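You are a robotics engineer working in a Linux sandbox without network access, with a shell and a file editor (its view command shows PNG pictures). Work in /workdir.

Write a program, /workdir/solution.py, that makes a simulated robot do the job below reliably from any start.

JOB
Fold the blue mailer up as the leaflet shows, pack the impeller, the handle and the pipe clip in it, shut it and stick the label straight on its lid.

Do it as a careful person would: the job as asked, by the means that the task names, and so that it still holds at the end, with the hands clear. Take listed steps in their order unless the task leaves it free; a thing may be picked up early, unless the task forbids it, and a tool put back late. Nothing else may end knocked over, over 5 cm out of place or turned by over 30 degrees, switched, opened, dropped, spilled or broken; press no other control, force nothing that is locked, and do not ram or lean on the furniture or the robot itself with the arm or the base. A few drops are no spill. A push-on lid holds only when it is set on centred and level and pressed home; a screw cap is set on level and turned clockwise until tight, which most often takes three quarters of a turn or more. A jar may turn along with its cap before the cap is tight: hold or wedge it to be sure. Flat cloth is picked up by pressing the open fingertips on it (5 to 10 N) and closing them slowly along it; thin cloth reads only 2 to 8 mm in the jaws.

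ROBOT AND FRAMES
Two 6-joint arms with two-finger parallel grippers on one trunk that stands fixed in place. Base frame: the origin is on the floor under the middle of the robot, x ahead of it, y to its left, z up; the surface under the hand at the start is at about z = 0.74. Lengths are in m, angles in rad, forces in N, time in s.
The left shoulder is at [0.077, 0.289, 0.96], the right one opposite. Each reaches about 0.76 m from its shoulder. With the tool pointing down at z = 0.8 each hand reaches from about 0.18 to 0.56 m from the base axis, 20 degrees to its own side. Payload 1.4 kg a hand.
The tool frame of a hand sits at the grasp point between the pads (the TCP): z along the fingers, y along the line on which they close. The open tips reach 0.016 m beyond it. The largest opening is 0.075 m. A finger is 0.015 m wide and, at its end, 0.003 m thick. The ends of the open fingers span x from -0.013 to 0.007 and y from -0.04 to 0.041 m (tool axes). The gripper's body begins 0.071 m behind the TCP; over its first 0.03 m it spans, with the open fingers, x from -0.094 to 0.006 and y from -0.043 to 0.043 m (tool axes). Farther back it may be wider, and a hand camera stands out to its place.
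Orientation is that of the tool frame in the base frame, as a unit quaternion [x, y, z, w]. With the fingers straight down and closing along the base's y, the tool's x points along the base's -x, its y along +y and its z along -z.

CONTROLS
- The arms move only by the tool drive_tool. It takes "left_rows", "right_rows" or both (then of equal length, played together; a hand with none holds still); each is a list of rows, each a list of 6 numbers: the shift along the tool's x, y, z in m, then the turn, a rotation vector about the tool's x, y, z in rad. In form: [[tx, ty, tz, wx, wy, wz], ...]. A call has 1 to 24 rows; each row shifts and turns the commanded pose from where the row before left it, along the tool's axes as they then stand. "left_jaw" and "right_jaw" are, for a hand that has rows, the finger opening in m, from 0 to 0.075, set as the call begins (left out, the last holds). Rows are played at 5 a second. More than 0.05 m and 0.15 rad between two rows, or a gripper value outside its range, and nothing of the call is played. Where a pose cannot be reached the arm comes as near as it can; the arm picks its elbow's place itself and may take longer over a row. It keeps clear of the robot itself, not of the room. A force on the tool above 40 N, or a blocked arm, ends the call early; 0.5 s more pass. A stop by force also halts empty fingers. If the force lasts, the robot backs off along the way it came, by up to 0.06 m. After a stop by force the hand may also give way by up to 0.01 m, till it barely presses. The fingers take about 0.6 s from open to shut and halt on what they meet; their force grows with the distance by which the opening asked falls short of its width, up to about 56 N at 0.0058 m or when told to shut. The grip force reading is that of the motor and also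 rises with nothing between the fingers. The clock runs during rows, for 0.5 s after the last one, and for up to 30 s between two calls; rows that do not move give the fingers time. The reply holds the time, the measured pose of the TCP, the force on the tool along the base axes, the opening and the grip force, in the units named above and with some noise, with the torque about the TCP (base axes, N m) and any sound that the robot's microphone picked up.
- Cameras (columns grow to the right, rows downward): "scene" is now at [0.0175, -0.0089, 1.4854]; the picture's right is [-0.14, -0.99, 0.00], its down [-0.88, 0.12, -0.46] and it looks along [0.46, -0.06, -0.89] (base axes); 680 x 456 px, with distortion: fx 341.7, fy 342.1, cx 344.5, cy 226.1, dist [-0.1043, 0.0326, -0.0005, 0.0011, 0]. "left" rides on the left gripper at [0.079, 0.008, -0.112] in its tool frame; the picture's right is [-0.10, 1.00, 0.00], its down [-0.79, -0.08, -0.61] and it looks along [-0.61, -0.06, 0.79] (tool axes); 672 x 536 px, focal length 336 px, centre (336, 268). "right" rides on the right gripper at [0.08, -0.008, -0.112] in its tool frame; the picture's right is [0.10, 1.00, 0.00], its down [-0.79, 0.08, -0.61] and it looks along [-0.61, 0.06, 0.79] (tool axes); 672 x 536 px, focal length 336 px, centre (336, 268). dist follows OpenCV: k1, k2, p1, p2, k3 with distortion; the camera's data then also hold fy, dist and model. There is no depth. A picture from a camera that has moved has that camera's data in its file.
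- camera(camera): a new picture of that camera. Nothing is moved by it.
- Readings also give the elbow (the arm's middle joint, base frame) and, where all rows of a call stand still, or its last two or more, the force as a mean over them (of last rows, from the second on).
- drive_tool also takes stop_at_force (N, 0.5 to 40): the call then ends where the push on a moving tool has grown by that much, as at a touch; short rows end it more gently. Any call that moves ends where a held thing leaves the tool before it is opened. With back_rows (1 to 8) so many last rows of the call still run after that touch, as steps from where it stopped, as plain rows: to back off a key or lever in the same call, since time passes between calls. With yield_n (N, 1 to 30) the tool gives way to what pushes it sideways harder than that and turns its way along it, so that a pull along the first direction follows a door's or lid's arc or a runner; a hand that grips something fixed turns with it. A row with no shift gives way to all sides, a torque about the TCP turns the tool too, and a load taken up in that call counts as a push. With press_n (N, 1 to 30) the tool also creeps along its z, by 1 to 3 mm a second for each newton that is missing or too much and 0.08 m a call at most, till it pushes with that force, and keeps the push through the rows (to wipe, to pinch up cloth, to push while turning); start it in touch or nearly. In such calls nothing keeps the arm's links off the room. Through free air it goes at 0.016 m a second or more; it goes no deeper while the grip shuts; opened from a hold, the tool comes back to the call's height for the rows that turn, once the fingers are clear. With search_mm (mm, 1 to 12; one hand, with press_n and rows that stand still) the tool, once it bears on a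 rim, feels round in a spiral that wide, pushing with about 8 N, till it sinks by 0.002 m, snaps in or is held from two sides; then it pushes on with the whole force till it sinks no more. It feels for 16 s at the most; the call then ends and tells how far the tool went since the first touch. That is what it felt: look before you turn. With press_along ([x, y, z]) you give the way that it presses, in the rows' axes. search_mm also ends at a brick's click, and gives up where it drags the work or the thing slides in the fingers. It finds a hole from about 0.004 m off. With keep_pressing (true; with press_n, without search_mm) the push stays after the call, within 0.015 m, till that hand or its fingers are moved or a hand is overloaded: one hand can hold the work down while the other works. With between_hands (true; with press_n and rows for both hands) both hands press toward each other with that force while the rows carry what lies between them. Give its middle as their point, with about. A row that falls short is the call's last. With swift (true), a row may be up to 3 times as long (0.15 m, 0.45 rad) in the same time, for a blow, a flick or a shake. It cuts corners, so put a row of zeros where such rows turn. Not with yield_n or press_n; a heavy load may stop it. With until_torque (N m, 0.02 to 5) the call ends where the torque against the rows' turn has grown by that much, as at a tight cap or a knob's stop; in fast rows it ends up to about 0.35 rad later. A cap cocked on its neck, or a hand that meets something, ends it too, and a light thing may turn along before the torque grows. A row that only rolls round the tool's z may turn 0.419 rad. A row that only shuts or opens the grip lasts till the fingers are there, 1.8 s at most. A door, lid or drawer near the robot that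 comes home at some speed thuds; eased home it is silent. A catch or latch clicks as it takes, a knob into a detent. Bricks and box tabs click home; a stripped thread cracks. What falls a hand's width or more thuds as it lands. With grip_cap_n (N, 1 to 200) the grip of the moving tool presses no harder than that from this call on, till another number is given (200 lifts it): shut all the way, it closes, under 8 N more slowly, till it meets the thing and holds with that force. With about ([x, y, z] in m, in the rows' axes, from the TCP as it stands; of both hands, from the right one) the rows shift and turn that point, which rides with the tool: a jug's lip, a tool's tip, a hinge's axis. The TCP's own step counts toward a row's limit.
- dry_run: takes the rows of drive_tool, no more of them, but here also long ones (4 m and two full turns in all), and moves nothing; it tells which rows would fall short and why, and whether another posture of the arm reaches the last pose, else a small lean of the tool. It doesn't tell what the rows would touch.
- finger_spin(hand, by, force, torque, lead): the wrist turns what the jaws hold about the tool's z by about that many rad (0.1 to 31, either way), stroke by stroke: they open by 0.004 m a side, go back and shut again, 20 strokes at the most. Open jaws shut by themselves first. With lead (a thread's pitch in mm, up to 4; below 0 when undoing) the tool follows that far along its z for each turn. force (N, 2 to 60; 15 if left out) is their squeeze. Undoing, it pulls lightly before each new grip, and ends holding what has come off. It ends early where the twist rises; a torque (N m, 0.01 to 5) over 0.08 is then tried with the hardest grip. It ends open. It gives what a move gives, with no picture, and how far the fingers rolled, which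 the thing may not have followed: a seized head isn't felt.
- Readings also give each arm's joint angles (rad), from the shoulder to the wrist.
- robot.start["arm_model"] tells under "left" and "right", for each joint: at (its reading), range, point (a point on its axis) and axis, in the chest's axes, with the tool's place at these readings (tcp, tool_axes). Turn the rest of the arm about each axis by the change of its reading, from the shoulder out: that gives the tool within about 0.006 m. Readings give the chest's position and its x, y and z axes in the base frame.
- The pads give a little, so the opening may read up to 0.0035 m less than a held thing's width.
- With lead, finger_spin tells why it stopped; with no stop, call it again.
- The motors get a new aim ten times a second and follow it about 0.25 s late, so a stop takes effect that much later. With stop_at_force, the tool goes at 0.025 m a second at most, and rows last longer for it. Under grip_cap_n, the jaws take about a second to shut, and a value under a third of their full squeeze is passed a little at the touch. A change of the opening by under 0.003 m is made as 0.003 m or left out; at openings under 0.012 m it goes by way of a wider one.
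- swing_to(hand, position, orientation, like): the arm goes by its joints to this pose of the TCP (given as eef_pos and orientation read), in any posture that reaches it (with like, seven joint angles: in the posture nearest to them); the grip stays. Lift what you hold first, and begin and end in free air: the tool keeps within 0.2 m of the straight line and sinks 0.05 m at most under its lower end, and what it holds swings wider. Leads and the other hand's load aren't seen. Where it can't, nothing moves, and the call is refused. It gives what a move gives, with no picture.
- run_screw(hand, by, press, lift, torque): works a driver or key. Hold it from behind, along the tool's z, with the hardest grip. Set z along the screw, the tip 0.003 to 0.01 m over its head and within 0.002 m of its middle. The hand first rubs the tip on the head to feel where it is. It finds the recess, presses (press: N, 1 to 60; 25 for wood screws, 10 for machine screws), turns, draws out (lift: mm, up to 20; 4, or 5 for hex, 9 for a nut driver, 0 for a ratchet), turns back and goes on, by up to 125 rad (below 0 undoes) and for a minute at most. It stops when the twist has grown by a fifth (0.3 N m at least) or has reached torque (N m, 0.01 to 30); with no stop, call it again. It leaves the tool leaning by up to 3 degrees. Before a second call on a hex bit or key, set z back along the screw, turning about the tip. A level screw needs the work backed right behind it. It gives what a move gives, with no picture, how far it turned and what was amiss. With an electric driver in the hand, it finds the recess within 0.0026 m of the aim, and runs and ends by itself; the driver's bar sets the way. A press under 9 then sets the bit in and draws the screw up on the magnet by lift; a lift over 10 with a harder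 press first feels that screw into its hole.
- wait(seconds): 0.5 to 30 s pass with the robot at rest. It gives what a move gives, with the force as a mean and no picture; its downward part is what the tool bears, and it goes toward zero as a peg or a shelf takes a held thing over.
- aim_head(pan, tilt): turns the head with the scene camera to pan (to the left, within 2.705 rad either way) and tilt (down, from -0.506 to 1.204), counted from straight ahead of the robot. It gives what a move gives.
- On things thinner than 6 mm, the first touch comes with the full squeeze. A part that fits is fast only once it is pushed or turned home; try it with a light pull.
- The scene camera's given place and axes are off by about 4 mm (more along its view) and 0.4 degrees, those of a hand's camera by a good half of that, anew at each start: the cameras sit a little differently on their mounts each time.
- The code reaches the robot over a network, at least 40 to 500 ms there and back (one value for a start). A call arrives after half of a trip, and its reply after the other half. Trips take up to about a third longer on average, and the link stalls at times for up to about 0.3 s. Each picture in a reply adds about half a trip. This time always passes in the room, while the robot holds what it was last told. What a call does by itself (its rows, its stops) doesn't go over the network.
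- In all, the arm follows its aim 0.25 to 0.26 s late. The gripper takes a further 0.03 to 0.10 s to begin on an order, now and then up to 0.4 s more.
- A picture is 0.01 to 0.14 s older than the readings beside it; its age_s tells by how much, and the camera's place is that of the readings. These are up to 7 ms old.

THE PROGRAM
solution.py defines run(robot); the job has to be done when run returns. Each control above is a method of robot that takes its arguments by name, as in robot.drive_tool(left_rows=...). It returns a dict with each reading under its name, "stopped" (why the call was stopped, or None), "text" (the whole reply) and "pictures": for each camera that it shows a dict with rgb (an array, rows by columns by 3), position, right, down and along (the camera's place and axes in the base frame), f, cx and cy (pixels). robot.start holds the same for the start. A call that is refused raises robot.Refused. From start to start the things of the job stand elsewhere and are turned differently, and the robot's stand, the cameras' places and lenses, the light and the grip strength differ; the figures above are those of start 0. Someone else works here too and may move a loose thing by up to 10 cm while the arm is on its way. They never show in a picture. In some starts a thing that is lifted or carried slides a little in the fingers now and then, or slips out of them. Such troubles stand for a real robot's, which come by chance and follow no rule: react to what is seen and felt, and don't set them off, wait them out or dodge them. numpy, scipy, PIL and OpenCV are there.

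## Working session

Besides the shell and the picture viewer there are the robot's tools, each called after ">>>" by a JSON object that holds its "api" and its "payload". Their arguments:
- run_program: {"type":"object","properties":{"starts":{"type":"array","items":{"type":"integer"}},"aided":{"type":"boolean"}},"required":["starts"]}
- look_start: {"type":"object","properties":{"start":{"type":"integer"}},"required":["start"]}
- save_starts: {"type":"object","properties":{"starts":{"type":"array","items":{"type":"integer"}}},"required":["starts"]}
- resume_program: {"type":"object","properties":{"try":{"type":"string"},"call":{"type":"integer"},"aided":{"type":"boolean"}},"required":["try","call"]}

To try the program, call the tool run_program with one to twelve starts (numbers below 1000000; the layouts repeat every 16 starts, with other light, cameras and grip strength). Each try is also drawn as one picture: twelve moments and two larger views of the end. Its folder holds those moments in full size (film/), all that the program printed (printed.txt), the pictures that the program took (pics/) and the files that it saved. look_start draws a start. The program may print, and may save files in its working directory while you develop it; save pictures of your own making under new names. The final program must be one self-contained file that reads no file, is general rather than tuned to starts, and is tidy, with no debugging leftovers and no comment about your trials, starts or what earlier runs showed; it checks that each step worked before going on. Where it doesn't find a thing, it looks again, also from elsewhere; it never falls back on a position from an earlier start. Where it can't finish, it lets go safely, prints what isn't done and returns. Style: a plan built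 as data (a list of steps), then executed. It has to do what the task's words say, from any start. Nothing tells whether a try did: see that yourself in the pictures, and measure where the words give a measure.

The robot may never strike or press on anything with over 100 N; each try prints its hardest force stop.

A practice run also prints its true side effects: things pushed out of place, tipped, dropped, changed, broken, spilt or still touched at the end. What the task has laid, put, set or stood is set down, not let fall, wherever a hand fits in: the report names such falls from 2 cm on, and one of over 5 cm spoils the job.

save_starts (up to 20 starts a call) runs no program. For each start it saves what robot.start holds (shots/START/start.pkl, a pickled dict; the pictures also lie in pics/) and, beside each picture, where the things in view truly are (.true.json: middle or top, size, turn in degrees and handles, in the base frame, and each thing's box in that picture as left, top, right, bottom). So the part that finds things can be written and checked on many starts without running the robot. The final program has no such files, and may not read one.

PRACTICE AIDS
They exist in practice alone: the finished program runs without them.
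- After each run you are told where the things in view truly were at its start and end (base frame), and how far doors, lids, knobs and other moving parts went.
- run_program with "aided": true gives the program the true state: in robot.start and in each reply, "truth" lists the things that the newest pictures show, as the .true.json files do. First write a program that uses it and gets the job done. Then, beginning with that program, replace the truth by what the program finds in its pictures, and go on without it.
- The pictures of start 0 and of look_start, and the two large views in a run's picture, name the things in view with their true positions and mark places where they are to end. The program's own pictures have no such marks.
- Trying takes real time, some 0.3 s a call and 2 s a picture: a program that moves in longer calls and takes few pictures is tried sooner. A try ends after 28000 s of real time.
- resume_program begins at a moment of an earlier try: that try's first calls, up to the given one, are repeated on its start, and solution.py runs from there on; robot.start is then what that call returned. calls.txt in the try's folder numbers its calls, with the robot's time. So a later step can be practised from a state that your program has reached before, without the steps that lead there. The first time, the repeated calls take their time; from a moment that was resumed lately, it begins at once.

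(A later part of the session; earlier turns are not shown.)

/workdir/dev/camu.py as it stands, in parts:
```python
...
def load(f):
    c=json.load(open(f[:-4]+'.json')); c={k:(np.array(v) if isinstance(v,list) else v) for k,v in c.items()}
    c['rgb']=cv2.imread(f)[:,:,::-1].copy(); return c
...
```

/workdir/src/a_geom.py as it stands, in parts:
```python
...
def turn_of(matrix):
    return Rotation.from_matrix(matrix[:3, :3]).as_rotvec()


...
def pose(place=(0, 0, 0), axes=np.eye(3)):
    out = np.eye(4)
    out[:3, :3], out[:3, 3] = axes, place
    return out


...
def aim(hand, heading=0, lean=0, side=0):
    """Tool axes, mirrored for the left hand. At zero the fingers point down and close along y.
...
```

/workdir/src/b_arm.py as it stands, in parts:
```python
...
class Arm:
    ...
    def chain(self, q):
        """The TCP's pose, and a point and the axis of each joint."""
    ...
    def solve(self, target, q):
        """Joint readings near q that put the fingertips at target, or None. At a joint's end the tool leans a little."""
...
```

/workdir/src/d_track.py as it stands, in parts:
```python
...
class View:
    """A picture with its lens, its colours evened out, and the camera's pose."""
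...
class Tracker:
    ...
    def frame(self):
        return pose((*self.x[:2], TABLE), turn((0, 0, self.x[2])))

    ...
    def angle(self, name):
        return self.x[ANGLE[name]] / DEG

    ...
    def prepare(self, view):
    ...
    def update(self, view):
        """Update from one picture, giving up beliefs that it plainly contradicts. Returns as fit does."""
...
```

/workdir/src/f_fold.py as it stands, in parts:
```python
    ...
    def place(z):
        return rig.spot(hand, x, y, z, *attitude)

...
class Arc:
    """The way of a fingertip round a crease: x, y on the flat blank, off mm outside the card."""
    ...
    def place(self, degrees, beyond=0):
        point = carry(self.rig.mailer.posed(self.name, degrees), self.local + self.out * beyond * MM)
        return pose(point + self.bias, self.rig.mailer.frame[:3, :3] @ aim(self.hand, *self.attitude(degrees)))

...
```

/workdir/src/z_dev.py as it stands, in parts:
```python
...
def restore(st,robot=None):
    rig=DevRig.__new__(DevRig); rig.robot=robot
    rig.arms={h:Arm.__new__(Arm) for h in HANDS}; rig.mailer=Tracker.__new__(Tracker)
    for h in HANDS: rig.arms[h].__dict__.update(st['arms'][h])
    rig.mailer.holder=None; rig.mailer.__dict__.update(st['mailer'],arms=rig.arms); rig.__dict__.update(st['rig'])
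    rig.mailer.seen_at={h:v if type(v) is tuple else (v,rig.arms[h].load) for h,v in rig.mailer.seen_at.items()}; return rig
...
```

>>> {"api": "resume_program", "payload": {"try": "066_start11", "call": 71, "aided": true}}

```text
start 11: the program ran to its end; ended at 352 s after 90 calls; force stops 0; side effects: wp mailer front is still touched; picture: runs/069_start11/film.png
truly, at the start (base frame, m): blue mailer middle [0.256, 0.042, 0.741], turned -98.0 degrees; impeller middle [0.341, 0.363, 0.748], turned -130.0 degrees; blue mailer inside top [0.26, 0.042, 0.743], turned -98.0 degrees; handle middle [0.527, 0.298, 0.748], turned 97.0 degrees; pipe clip middle [0.423, 0.427, 0.748], turned 170.0 degrees; label middle [0.232, -0.3, 0.815], turned -119.0 degrees; label feeder middle [0.264, -0.319, 0.777], turned -119.0 degrees; blue mailer right lid wing middle [0.419, -0.084, 0.741], turned to 0.0 degrees (shut 90.0, open 0.0); blue mailer right inner wall middle [0.228, -0.152, 0.741], turned to 0.0 degrees (shut 90.0, open 0.0); blue mailer right back ear middle [0.329, -0.079, 0.741], turned to 0.0 degrees (shut 90.0, open 0.0); blue mailer right wall top middle [0.234, -0.116, 0.741], turned to 0.0 degrees (shut 90.0, open 0.0); blue mailer right outer wall middle [0.239, -0.079, 0.741], turned to -0.0 degrees (shut 90.0, open 0.0); blue mailer lid middle [0.434, 0.017, 0.741], turned to -0.0 degrees (shut 90.0, open 0.0); blue mailer tuck flap middle [0.518, 0.006, 0.741], turned to -0.0 degrees (shut 90.0, open 0.0); blue mailer back wall middle [0.346, 0.03, 0.741], turned to -0.0 degrees (shut 90.0, open 0.0); blue mailer left inner wall middle [0.283, 0.237, 0.741], turned to 0.0 degrees (shut 90.0, open 0.0)
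truly, at the end (base frame, m): blue mailer middle [0.411, 0.068, 0.741], turned -93.0 degrees; impeller middle [0.341, 0.363, 0.748], turned -130.0 degrees; blue mailer inside top [0.415, 0.068, 0.743], turned -93.0 degrees; handle middle [0.532, 0.299, 0.748], turned 96.0 degrees; pipe clip middle [0.423, 0.427, 0.748], turned 170.0 degrees; label middle [0.232, -0.3, 0.815], turned -119.0 degrees; blue mailer front wall middle [0.354, 0.071, 0.775], turned to 89.3 degrees (shut 90.0, open 0.0); blue mailer tuck flap middle [0.565, 0.06, 0.925], turned to 1.2 degrees (shut 90.0, open 0.0); blue mailer right front ear middle [0.349, -0.039, 0.774], turned to 1.2 degrees (shut 90.0, open 0.0); blue mailer left lid wing middle [0.526, 0.164, 0.853], turned to 12.6 degrees (shut 90.0, open 0.0); blue mailer lid middle [0.525, 0.062, 0.85], turned to -1.0 degrees (shut 90.0, open 0.0); blue mailer right outer wall middle [0.405, -0.054, 0.742], turned to 0.1 degrees (shut 90.0, open 0.0); blue mailer back wall middle [0.483, 0.064, 0.772], turned to 62.4 degrees (shut 90.0, open 0.0); blue mailer right wall top middle [0.403, -0.091, 0.742], turned to 0.3 degrees (shut 90.0, open 0.0); blue mailer left front ear middle [0.36, 0.181, 0.774], turned to 0.0 degrees (shut 90.0, open 0.0); blue mailer left outer wall middle [0.418, 0.191, 0.742], turned to 0.3 degrees (shut 90.0, open 0.0)
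truly, parts that move: blue mailer right lid wing turns from 90 (shut) to 0 (open) degrees: 0 at the start, 0 to 0.1 on the way, 0.1 at the end; blue mailer right inner wall turns from 90 (shut) to 0 (open) degrees: 0 at the start, 0 to 0 on the way, -0 at the end; blue mailer right back ear turns from 90 (shut) to 0 (open) degrees: 0 at the start, -4.4 to 0.1 on the way, -1.3 at the end; blue mailer right wall top turns from 90 (shut) to 0 (open) degrees: 0 at the start, 0 to 0.3 on the way, 0.3 at the end; blue mailer right outer wall turns from 90 (shut) to 0 (open) degrees: -0 at the start, -0 to 1.4 on the way, 0.1 at the end; blue mailer lid turns from 90 (shut) to 0 (open) degrees: -0 at the start, -1.3 to 13.3 on the way, -1 at the end; blue mailer tuck flap turns from 90 (shut) to 0 (open) degrees: -0 at the start, -0 to 1.3 on the way, 1.2 at the end; blue mailer back wall turns from 90 (shut) to 0 (open) degrees: -0 at the start, -0 to 127.5 on the way, 62.4 at the end
== 7 raise_back left @71 t=133.7
  look74 left 80/90 d [-0.3  3.3 -4.5]
  arc 92 now 92 b2 shift[-3.2 -2.2  0.2] #81 l:[ 65.1  56.9 205.5] F[ 4  2 -1] j0.0/42 box(316,22,-6) e(-2,2,0) back=84 lw=13 lid=8
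hold #91 r:[  16.6 -152.5   -0.1] F[ 0  0 18] j0.0/37 box(317,22,-6) e(-3,2,0) back=39 lw=13
  arc 149 now 150 b-1 shift[-0.6 -1.2  0. ] #97 l:[-109.2   58.   116. ] F[1 1 2] j0.0/41 box(317,22,-6) e(-3,2,0) lw=13 lid=13 rbe=-3
  measure back likely 82 -> 79.1+-0.8 true 79.5 #102 box(317,22,-6) e(-2,1,0) back=80 lw=13
== 8 slide 0.42 0.075 0 ((-15, 125), (-15, -125)) @105 t=232.5
start #115 l:[-20.  128.4   3.6] F[-1  1 14] j0.0/42 r:[ -19.9 -128.4    2.6] F[ 0 -1 11] j0.0/37 box(317,22,-6) e(-2,1,0) 
slid #116 l:[ 59.7 187.    4.1] F[-7 -3 10] j0.0/41 r:[ 83.8 -71.9   2.2] F[-6 -4  9] j0.0/37 box(400,65,-2) e(-85,-42,-4) 
slid #117 l:[ 65.4 190.5   4.3] F[-7 -2  9] j0.0/41 r:[ 91.5 -67.7   2.2] F[-6 -3  8] j0.0/37 box(406,68,-2) e(-91,-45,-4) 
placed #122 box(406,68,-2) e(-2,1,0) lw=13
== 9 raise_front right @122 t=269.0
tipped #129 l:[182.8   9.1  89.5] F[-6  1  0] j0.0/41 box(411,68,-2,t23) e(-7,1,0) back=55 lw=13
fork #132 r:[-85.9 -42.2  48.9] F[-2 -1  1] j56.1/0 box(411,68,-2,t23) e(-7,1,0) back=55 lw=13
  !! 133 ['stopped in row 2 (right hand): the held thing left the tool; the commanded pose is now t
shut #137 r:[-82.4 -37.7  54.5] F[1 1 2] j3.6/11 box(406,68,-4,t11) e(-2,1,2) back=59 front=41 lw=13
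down #140 r:[-79.4 -43.1  32.2] F[-3 -3  6] j3.3/12 box(406,65,-3) e(-2,4,1) back=59 front=56 lw=13
over #143 r:[-40.4 -44.7  37.9] F[-3 -1  2] j3.0/9 box(417,66,-4) e(-13,3,2) back=60 front=98
  measure front likely 55 -> 57.1+-0.6 true 56.2 #146 box(406,67,-2) e(-2,0,-0) back=61 front=56 lw=13
== 10 hold_front right @146 t=327.4
held #156 r:[-54.2 -27.6  39.3] F[-3 -2  8] j2.3/54 box(411,68,-3) e(-2,1,-0) back=62 front=89 lw=13
== 11 right_back left @156 t=341.8
  look159 left 102/106 d [ 1.   3.6 -3.5]
EXC Trouble("the left hand can't reach [0.546, 0.121, 0.927]") [('right_back', 964), ('follow', 828), ('move', 732), ('commands', 171)]
```

```bash
cd /workdir/dev; cat > t1.py <<'E'
import sys,pickle; sys.path.insert(0,'/workdir'); import solution as S, numpy as np
np.set_printoptions(precision=3,suppress=True)
c,pic,st,fresh=pickle.load(open('/workdir/runs/069_start11/look159.pkl','rb')); rig=S.restore(st); a=rig.arms['left']
print(a.limits.T,a.q,a.offset)
for x in (0.53,0.546,0.56):
  T=S.pose((x,0.121,0.927),rig.mailer.frame[:3,:3]@S.aim('left',0,15,72)); q=a.solve(T,a.q); print(q, None if q is None else np.linalg.norm(S.turn_of(T[:3,:3].T@a.chain(q+a.offset)[0][:3,:3]))/S.DEG)
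E
python3 t1.py; sed -n '/def solve/,/def commands/p' ../src/b_arm.py
```

```text
[[-2.583 -1.536  0.035 -1.536  0.035 -2.059]
 [ 3.019  2.059  3.054  1.536  3.107  2.059]] [-0.075  1.25   0.587  1.004  0.269  0.227] [ 0.021 -0.007  0.002  0.02   0.07   0.042]
[-0.02   0.776  1.465  0.267  0.305  0.527] 0.00035267837260573087
[-0.02   0.837  1.355  0.316  0.305  0.527] 0.00020615599906435644
[-0.02   0.894  1.25   0.364  0.305  0.527] 0.00013454628532748103
    def solve(self, target, q):
        """Joint readings near q that put the fingertips at target, or None. At a joint's end the tool leans a little."""
        low, high = (self.limits + [0.06, -0.06]).T
        for k in range(50):
            weight = np.repeat([1, 0.2 if k < 12 else 0.015], 3)
            m, jac = self.jacobian(q + self.offset, TIP)
            miss = np.r_[target[:3, 3] - m[:3, 3], turn_of(target[:3, :3] @ m[:3, :3].T)]
            if np.linalg.norm(weight * miss) < 3e-5 and k < 12:
                return q
            jac, free = weight[:, None] * jac, np.ones(6)
            for _ in range(2):
                step = np.linalg.solve((jac * free).T @ (jac * free) + 1e-5 * np.eye(6), (jac * free).T @ (weight * miss))
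                free *= ~(((q <= low) & (step < 0)) | ((q >= high) & (step > 0)))
            if k > 12 and np.abs(step).max() < 1e-3:
                break
            q = np.clip(q + step * min(1, 0.4 / np.abs(step).max()), low, high)
        return q if np.linalg.norm(miss[:3]) < 1.5 * MM and np.linalg.norm(miss[3:]) < 16 * DEG else None

    def commands(self, path, forces, contact=TIP):
```

```bash
cd /workdir/dev; tail -5 ../runs/069_start11/calls.txt | cut -c1-200; cat > t1.py <<'E'
import sys,pickle; sys.path.insert(0,'/workdir'); import solution as S, numpy as np
np.set_printoptions(precision=3,suppress=True)
c,pic,st,fresh=pickle.load(open('/workdir/runs/069_start11/look159.pkl','rb')); rig=S.restore(st); a=rig.arms['left']
v=S.View(c,pic); rig.mailer.prepare(v); rig.mailer.update(v); print(a.offset, rig.mailer.x[:3], rig.mailer.angle('back'))
arc=S.Arc(rig,'left','back',258,58,15,lambda a:(0,15,72)); q=a.q
for ang in range(56,104,4):
  T=arc.place(ang); q1=a.solve(T,q); print(ang,T[:3,3],q1); q=q if q1 is None else q1
E
python3 t1.py
```

```text
157 346.7 s drive_tool
158 347.9 s drive_tool
159 348.1 s camera
160 351.1 s drive_tool
161 352.2 s drive_tool
[ 0.013 -0.004  0.01   0.016  0.071  0.043] [ 0.408  0.069 -0.049] 59.66688714285505
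56 [0.592 0.118 0.9  ] [-0.008  1.077  1.001  0.41   0.308  0.539]
60 [0.581 0.119 0.909] [-0.009  1.008  1.099  0.383  0.307  0.537]
64 [0.569 0.12  0.916] [-0.01   0.943  1.191  0.357  0.307  0.535]
68 [0.557 0.12  0.923] [-0.011  0.881  1.279  0.334  0.306  0.533]
72 [0.544 0.121 0.929] [-0.012  0.822  1.364  0.311  0.305  0.53 ]
76 [0.531 0.121 0.933] [-0.013  0.764  1.446  0.289  0.305  0.527]
80 [0.517 0.122 0.937] [-0.015  0.709  1.526  0.268  0.304  0.524]
84 [0.503 0.123 0.94 ] [-0.016  0.656  1.604  0.246  0.303  0.52 ]
88 [0.489 0.123 0.942] [-0.018  0.605  1.68   0.224  0.302  0.517]
92 [0.475 0.124 0.943] [-0.02   0.557  1.754  0.202  0.301  0.512]
96 [0.461 0.125 0.943] [-0.022  0.511  1.827  0.179  0.3    0.508]
100 [0.447 0.126 0.943] [-0.024  0.468  1.898  0.156  0.299  0.503]
```

```bash
cd /workdir/src; wc -l *.py x/*.py; cat a_geom.py b_arm.py
```

```text
   78 a_geom.py
  133 b_arm.py
   93 c_model.py
  336 d_track.py
  106 e_rig.py
  381 f_fold.py
    9 mk.py
   61 mock.py
   16 rect.py
   19 sh.py
   66 z_dev.py
   25 x/com.py
   58 x/x1.py
   36 x/x2.py
   25 x/x3.py
    1 x/x4.py
   23 x/x5.py
   38 x/x6.py
 1504 total
"""Fold the blue mailer, pack the three parts, shut it and stick the label on its lid."""
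import cv2
import numpy as np
from scipy.ndimage import map_coordinates
from scipy.spatial.transform import Rotation

DEG = np.pi / 180
MM = 0.001
TABLE = 0.74
HANDS = ("left", "right")
SIGN = {"left": 1, "right": -1}
OTHER = {"left": "right", "right": "left"}


class Trouble(Exception):
    """A step did not go as it should."""


class Slipped(Trouble):
    """Something left the fingers during a move."""


# ---------------------------------------------------------------- poses

def turn(vector):
    return cv2.Rodrigues(np.array(vector, float))[0]


def turn_of(matrix):
    return Rotation.from_matrix(matrix[:3, :3]).as_rotvec()


def about(axis, degrees):
    return turn(np.eye(3)["xyz".index(axis)] * degrees * DEG)


def pose(place=(0, 0, 0), axes=np.eye(3)):
    out = np.eye(4)
    out[:3, :3], out[:3, 3] = axes, place
    return out


def inverse(m):
    return pose(-m[:3, :3].T @ m[:3, 3], m[:3, :3].T)


def carry(m, points):
    return points @ m[:3, :3].T + m[:3, 3]


def pivot(point, vector):
    return pose(point, turn(vector)) @ pose(-point)


def aim(hand, heading=0, lean=0, side=0):
    """Tool axes, mirrored for the left hand. At zero the fingers point down and close along y.

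    heading turns the hand inward, lean points the fingers along the heading, side points them
    across it (inward at heading 0). Degrees."""
    s = -SIGN[hand]
    return about("z", s * heading) @ about("x", s * side) @ about("y", -lean) @ np.diag([-1.0, 1, -1])


def between(a, b, step, swing):
    """Poses from a (left out) to b, at most step metres and swing radians apart."""
    shift, spin = b[:3, 3] - a[:3, 3], turn_of(a[:3, :3].T @ b[:3, :3])
    n = int(max(1, np.ceil(np.linalg.norm(shift) / step), np.ceil(np.linalg.norm(spin) / swing)))
    return [pose(a[:3, 3] + shift * k / n, a[:3, :3] @ turn(spin * k / n)) for k in range(1, n + 1)]


def sin(degrees):
    return np.sin(degrees * DEG)


def cos(degrees):
    return np.cos(degrees * DEG)


# ---------------------------------------------------------------- arms

JOINTS = [0, 1, 3, 4, 5, 6]
CHEST = np.array([0, 0, 0.96])
TIP = pose((0.002, 0, 0.016))
PALM = pose((0.006, 0, -0.068))
STIFFNESS = np.array([80, 80, 80, 10, 10, 10.0])
LAG_UP = np.array([5.7, 15, 12, 8, 9.5, 11.5]) * 1e-3
LAG_DOWN = np.array([-5.7, -21, -14, -13, -10.5, -10.5]) * 1e-3
MOST_GIVE = 0.135
LEVER = np.array([0.35, 0.4, 0.4, 0.24, 0.18, 0.05])


class Arm:
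    """Kinematics of one arm, and the commands that make up for its soft, rubbing joints."""

    def __init__(self, hand, start):
        model = start["arm_model"][hand]
        self.hand = hand
        self.home = np.array(model["at"])[JOINTS]
        self.limits = np.array(model["range"])[JOINTS]
        self.points = np.array(model["point"])[JOINTS] + CHEST
        self.axes = np.array(model["axis"])[JOINTS]
        self.axes /= np.linalg.norm(self.axes, axis=1)[:, None]
        u, _, v = np.linalg.svd(np.array(model["tool_axes"]).T)
        self.tool = pose(np.array(model["tcp"]) + CHEST, u @ v)
        self.offset = np.zeros(6)
        self.lag_up, self.lag_down = LAG_UP.copy(), LAG_DOWN.copy()
        self.read(start)
        self.resync()

    def resync(self):
        self.sent, self.wanted = self.q.copy(), self.q.copy()
        self.way, self.load = np.zeros(6), np.zeros(6)

    def chain(self, q):
        """The TCP's pose, and a point and the axis of each joint."""
        m, points, axes = np.eye(4), [], []
        for point, axis, angle in zip(self.points, self.axes, q - self.home):
            points.append(carry(m, point))
            axes.append(m[:3, :3] @ axis)
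            m = m @ pivot(point, axis * angle)
        return m @ self.tool, np.array(points), np.array(axes)

    def jacobian(self, q, at=np.eye(4)):
        m, points, axes = self.chain(q)
        m = m @ at
        return m, np.vstack([np.cross(axes, m[:3, 3] - points).T, axes.T])

    def read(self, reply):
        q = np.array(reply[self.hand + "_joint angles"])[JOINTS]
        m, jac = self.jacobian(q)
        miss = reply[self.hand + "_eef_pos"] - m[:3, 3]
        self.q = q + jac[:3].T @ np.linalg.solve(jac[:3] @ jac[:3].T + 0.03 * np.eye(3), miss)
        self.force = np.array(reply[self.hand + "_force"])
        self.jaw = reply[self.hand + "_gripper_width"]
        self.squeeze = reply[self.hand + "_grasp_force"]

    @property
    def tip(self):
        """Where the fingertips truly are."""
        return self.chain(self.q + self.offset)[0] @ TIP

    @property
    def goal(self):
        """Where the fingertips were last meant to be."""
        return self.chain(self.wanted + self.offset)[0] @ TIP

    def solve(self, target, q):
        """Joint readings near q that put the fingertips at target, or None. At a joint's end the tool leans a little."""
        low, high = (self.limits + [0.06, -0.06]).T
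        for k in range(50):
            weight = np.repeat([1, 0.2 if k < 12 else 0.015], 3)
            m, jac = self.jacobian(q + self.offset, TIP)
            miss = np.r_[target[:3, 3] - m[:3, 3], turn_of(target[:3, :3] @ m[:3, :3].T)]
            if np.linalg.norm(weight * miss) < 3e-5 and k < 12:
                return q
            jac, free = weight[:, None] * jac, np.ones(6)
            for _ in range(2):
                step = np.linalg.solve((jac * free).T @ (jac * free) + 1e-5 * np.eye(6), (jac * free).T @ (weight * miss))
                free *= ~(((q <= low) & (step < 0)) | ((q >= high) & (step > 0)))
            if k > 12 and np.abs(step).max() < 1e-3:
                break
            q = np.clip(q + step * min(1, 0.4 / np.abs(step).max()), low, high)
        return q if np.linalg.norm(miss[:3]) < 1.5 * MM and np.linalg.norm(miss[3:]) < 16 * DEG else None

    def commands(self, path, forces, contact=TIP):
        """Joint commands that take the fingertips along the path while the hand pushes with the given forces."""
        q, way, out = self.wanted, self.way, []
        for target, force in zip(path, forces):
            before, q = q, self.solve(target, q)
            if q is None:
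                raise Trouble(f"the {self.hand} hand can't reach {np.round(target[:3, 3], 3).tolist()}")
            way = np.where(np.abs(q - before) > 4e-4, np.sign(q - before), way)
            lag = (self.lag_up * (1 + way) + self.lag_down * (1 - way)) / 2
            jac = self.jacobian(q, contact)[1][:3]
            load = jac.T @ force / STIFFNESS
            load /= max(1, np.linalg.norm(jac @ load) / MOST_GIVE)
            out.append(np.clip(q + lag + load, *(self.limits + [0.02, -0.02]).T))
        self.wanted, self.way, self.load = q, way, load
        return out

    def learn(self, before):
        """Note how far each joint trailed, and turn back those that ran too far."""
        lag, miss = self.sent - self.load - self.q, self.wanted - self.q
        slid = (miss * self.way > 0) | ((self.q - before) * self.way > 0.0015)
        up = np.clip(lag, LAG_UP - 0.012, LAG_UP + 0.015)
        down = np.clip(lag, LAG_DOWN - 0.015, LAG_DOWN + 0.012)
        self.lag_up = np.where(slid & (self.way > 0), up, self.lag_up)
        self.lag_down = np.where(slid & (self.way < 0), down, self.lag_down)
        self.way = np.where(np.abs(miss) * LEVER > 0.0004, np.sign(miss), self.way)

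    def step(self, a, b):
        m = inverse(self.chain(a)[0]) @ self.chain(b)[0]
        return np.r_[m[:3, 3], turn_of(m)]

    def hulls(self):
        """Corner points of the convex parts of the hand and the arm."""
        m, points, _ = self.chain(self.q + self.offset)
        parts = [[(x, s * (self.jaw / 2 + y), z) for z, xs, ys in FINGER for x in xs for y in ys] for s in (1, -1)]
        half = max(0.046, self.jaw / 2 + 0.026)
        parts.append([(x, y, z) for x in (-0.094, 0.01) for y in (-half, half) for z in (-0.1, -0.053)])
        parts = [carry(m, np.array(part)) for part in parts]
        ball = np.array([(x, y, z) for x in (-1, 1) for y in (-1, 1) for z in (-1, 1)]) * 0.033
        ends = [carry(m, np.array([-0.044, 0, -0.1])), *points[:0:-1]]
        parts += [np.vstack([a + ball, b + ball]) for a, b in zip(ends, ends[1:])]
        lens = carry(m, np.array([0.085, 0, -0.12]))
        return parts, np.vstack([lens + 0.7 * ball, ends[0] + 0.5 * ball])


FINGER = ((0.017, (-0.004, 0.008), (0, 0.004)), (-0.055, (-0.094, 0.009), (0, 0.025)))
```

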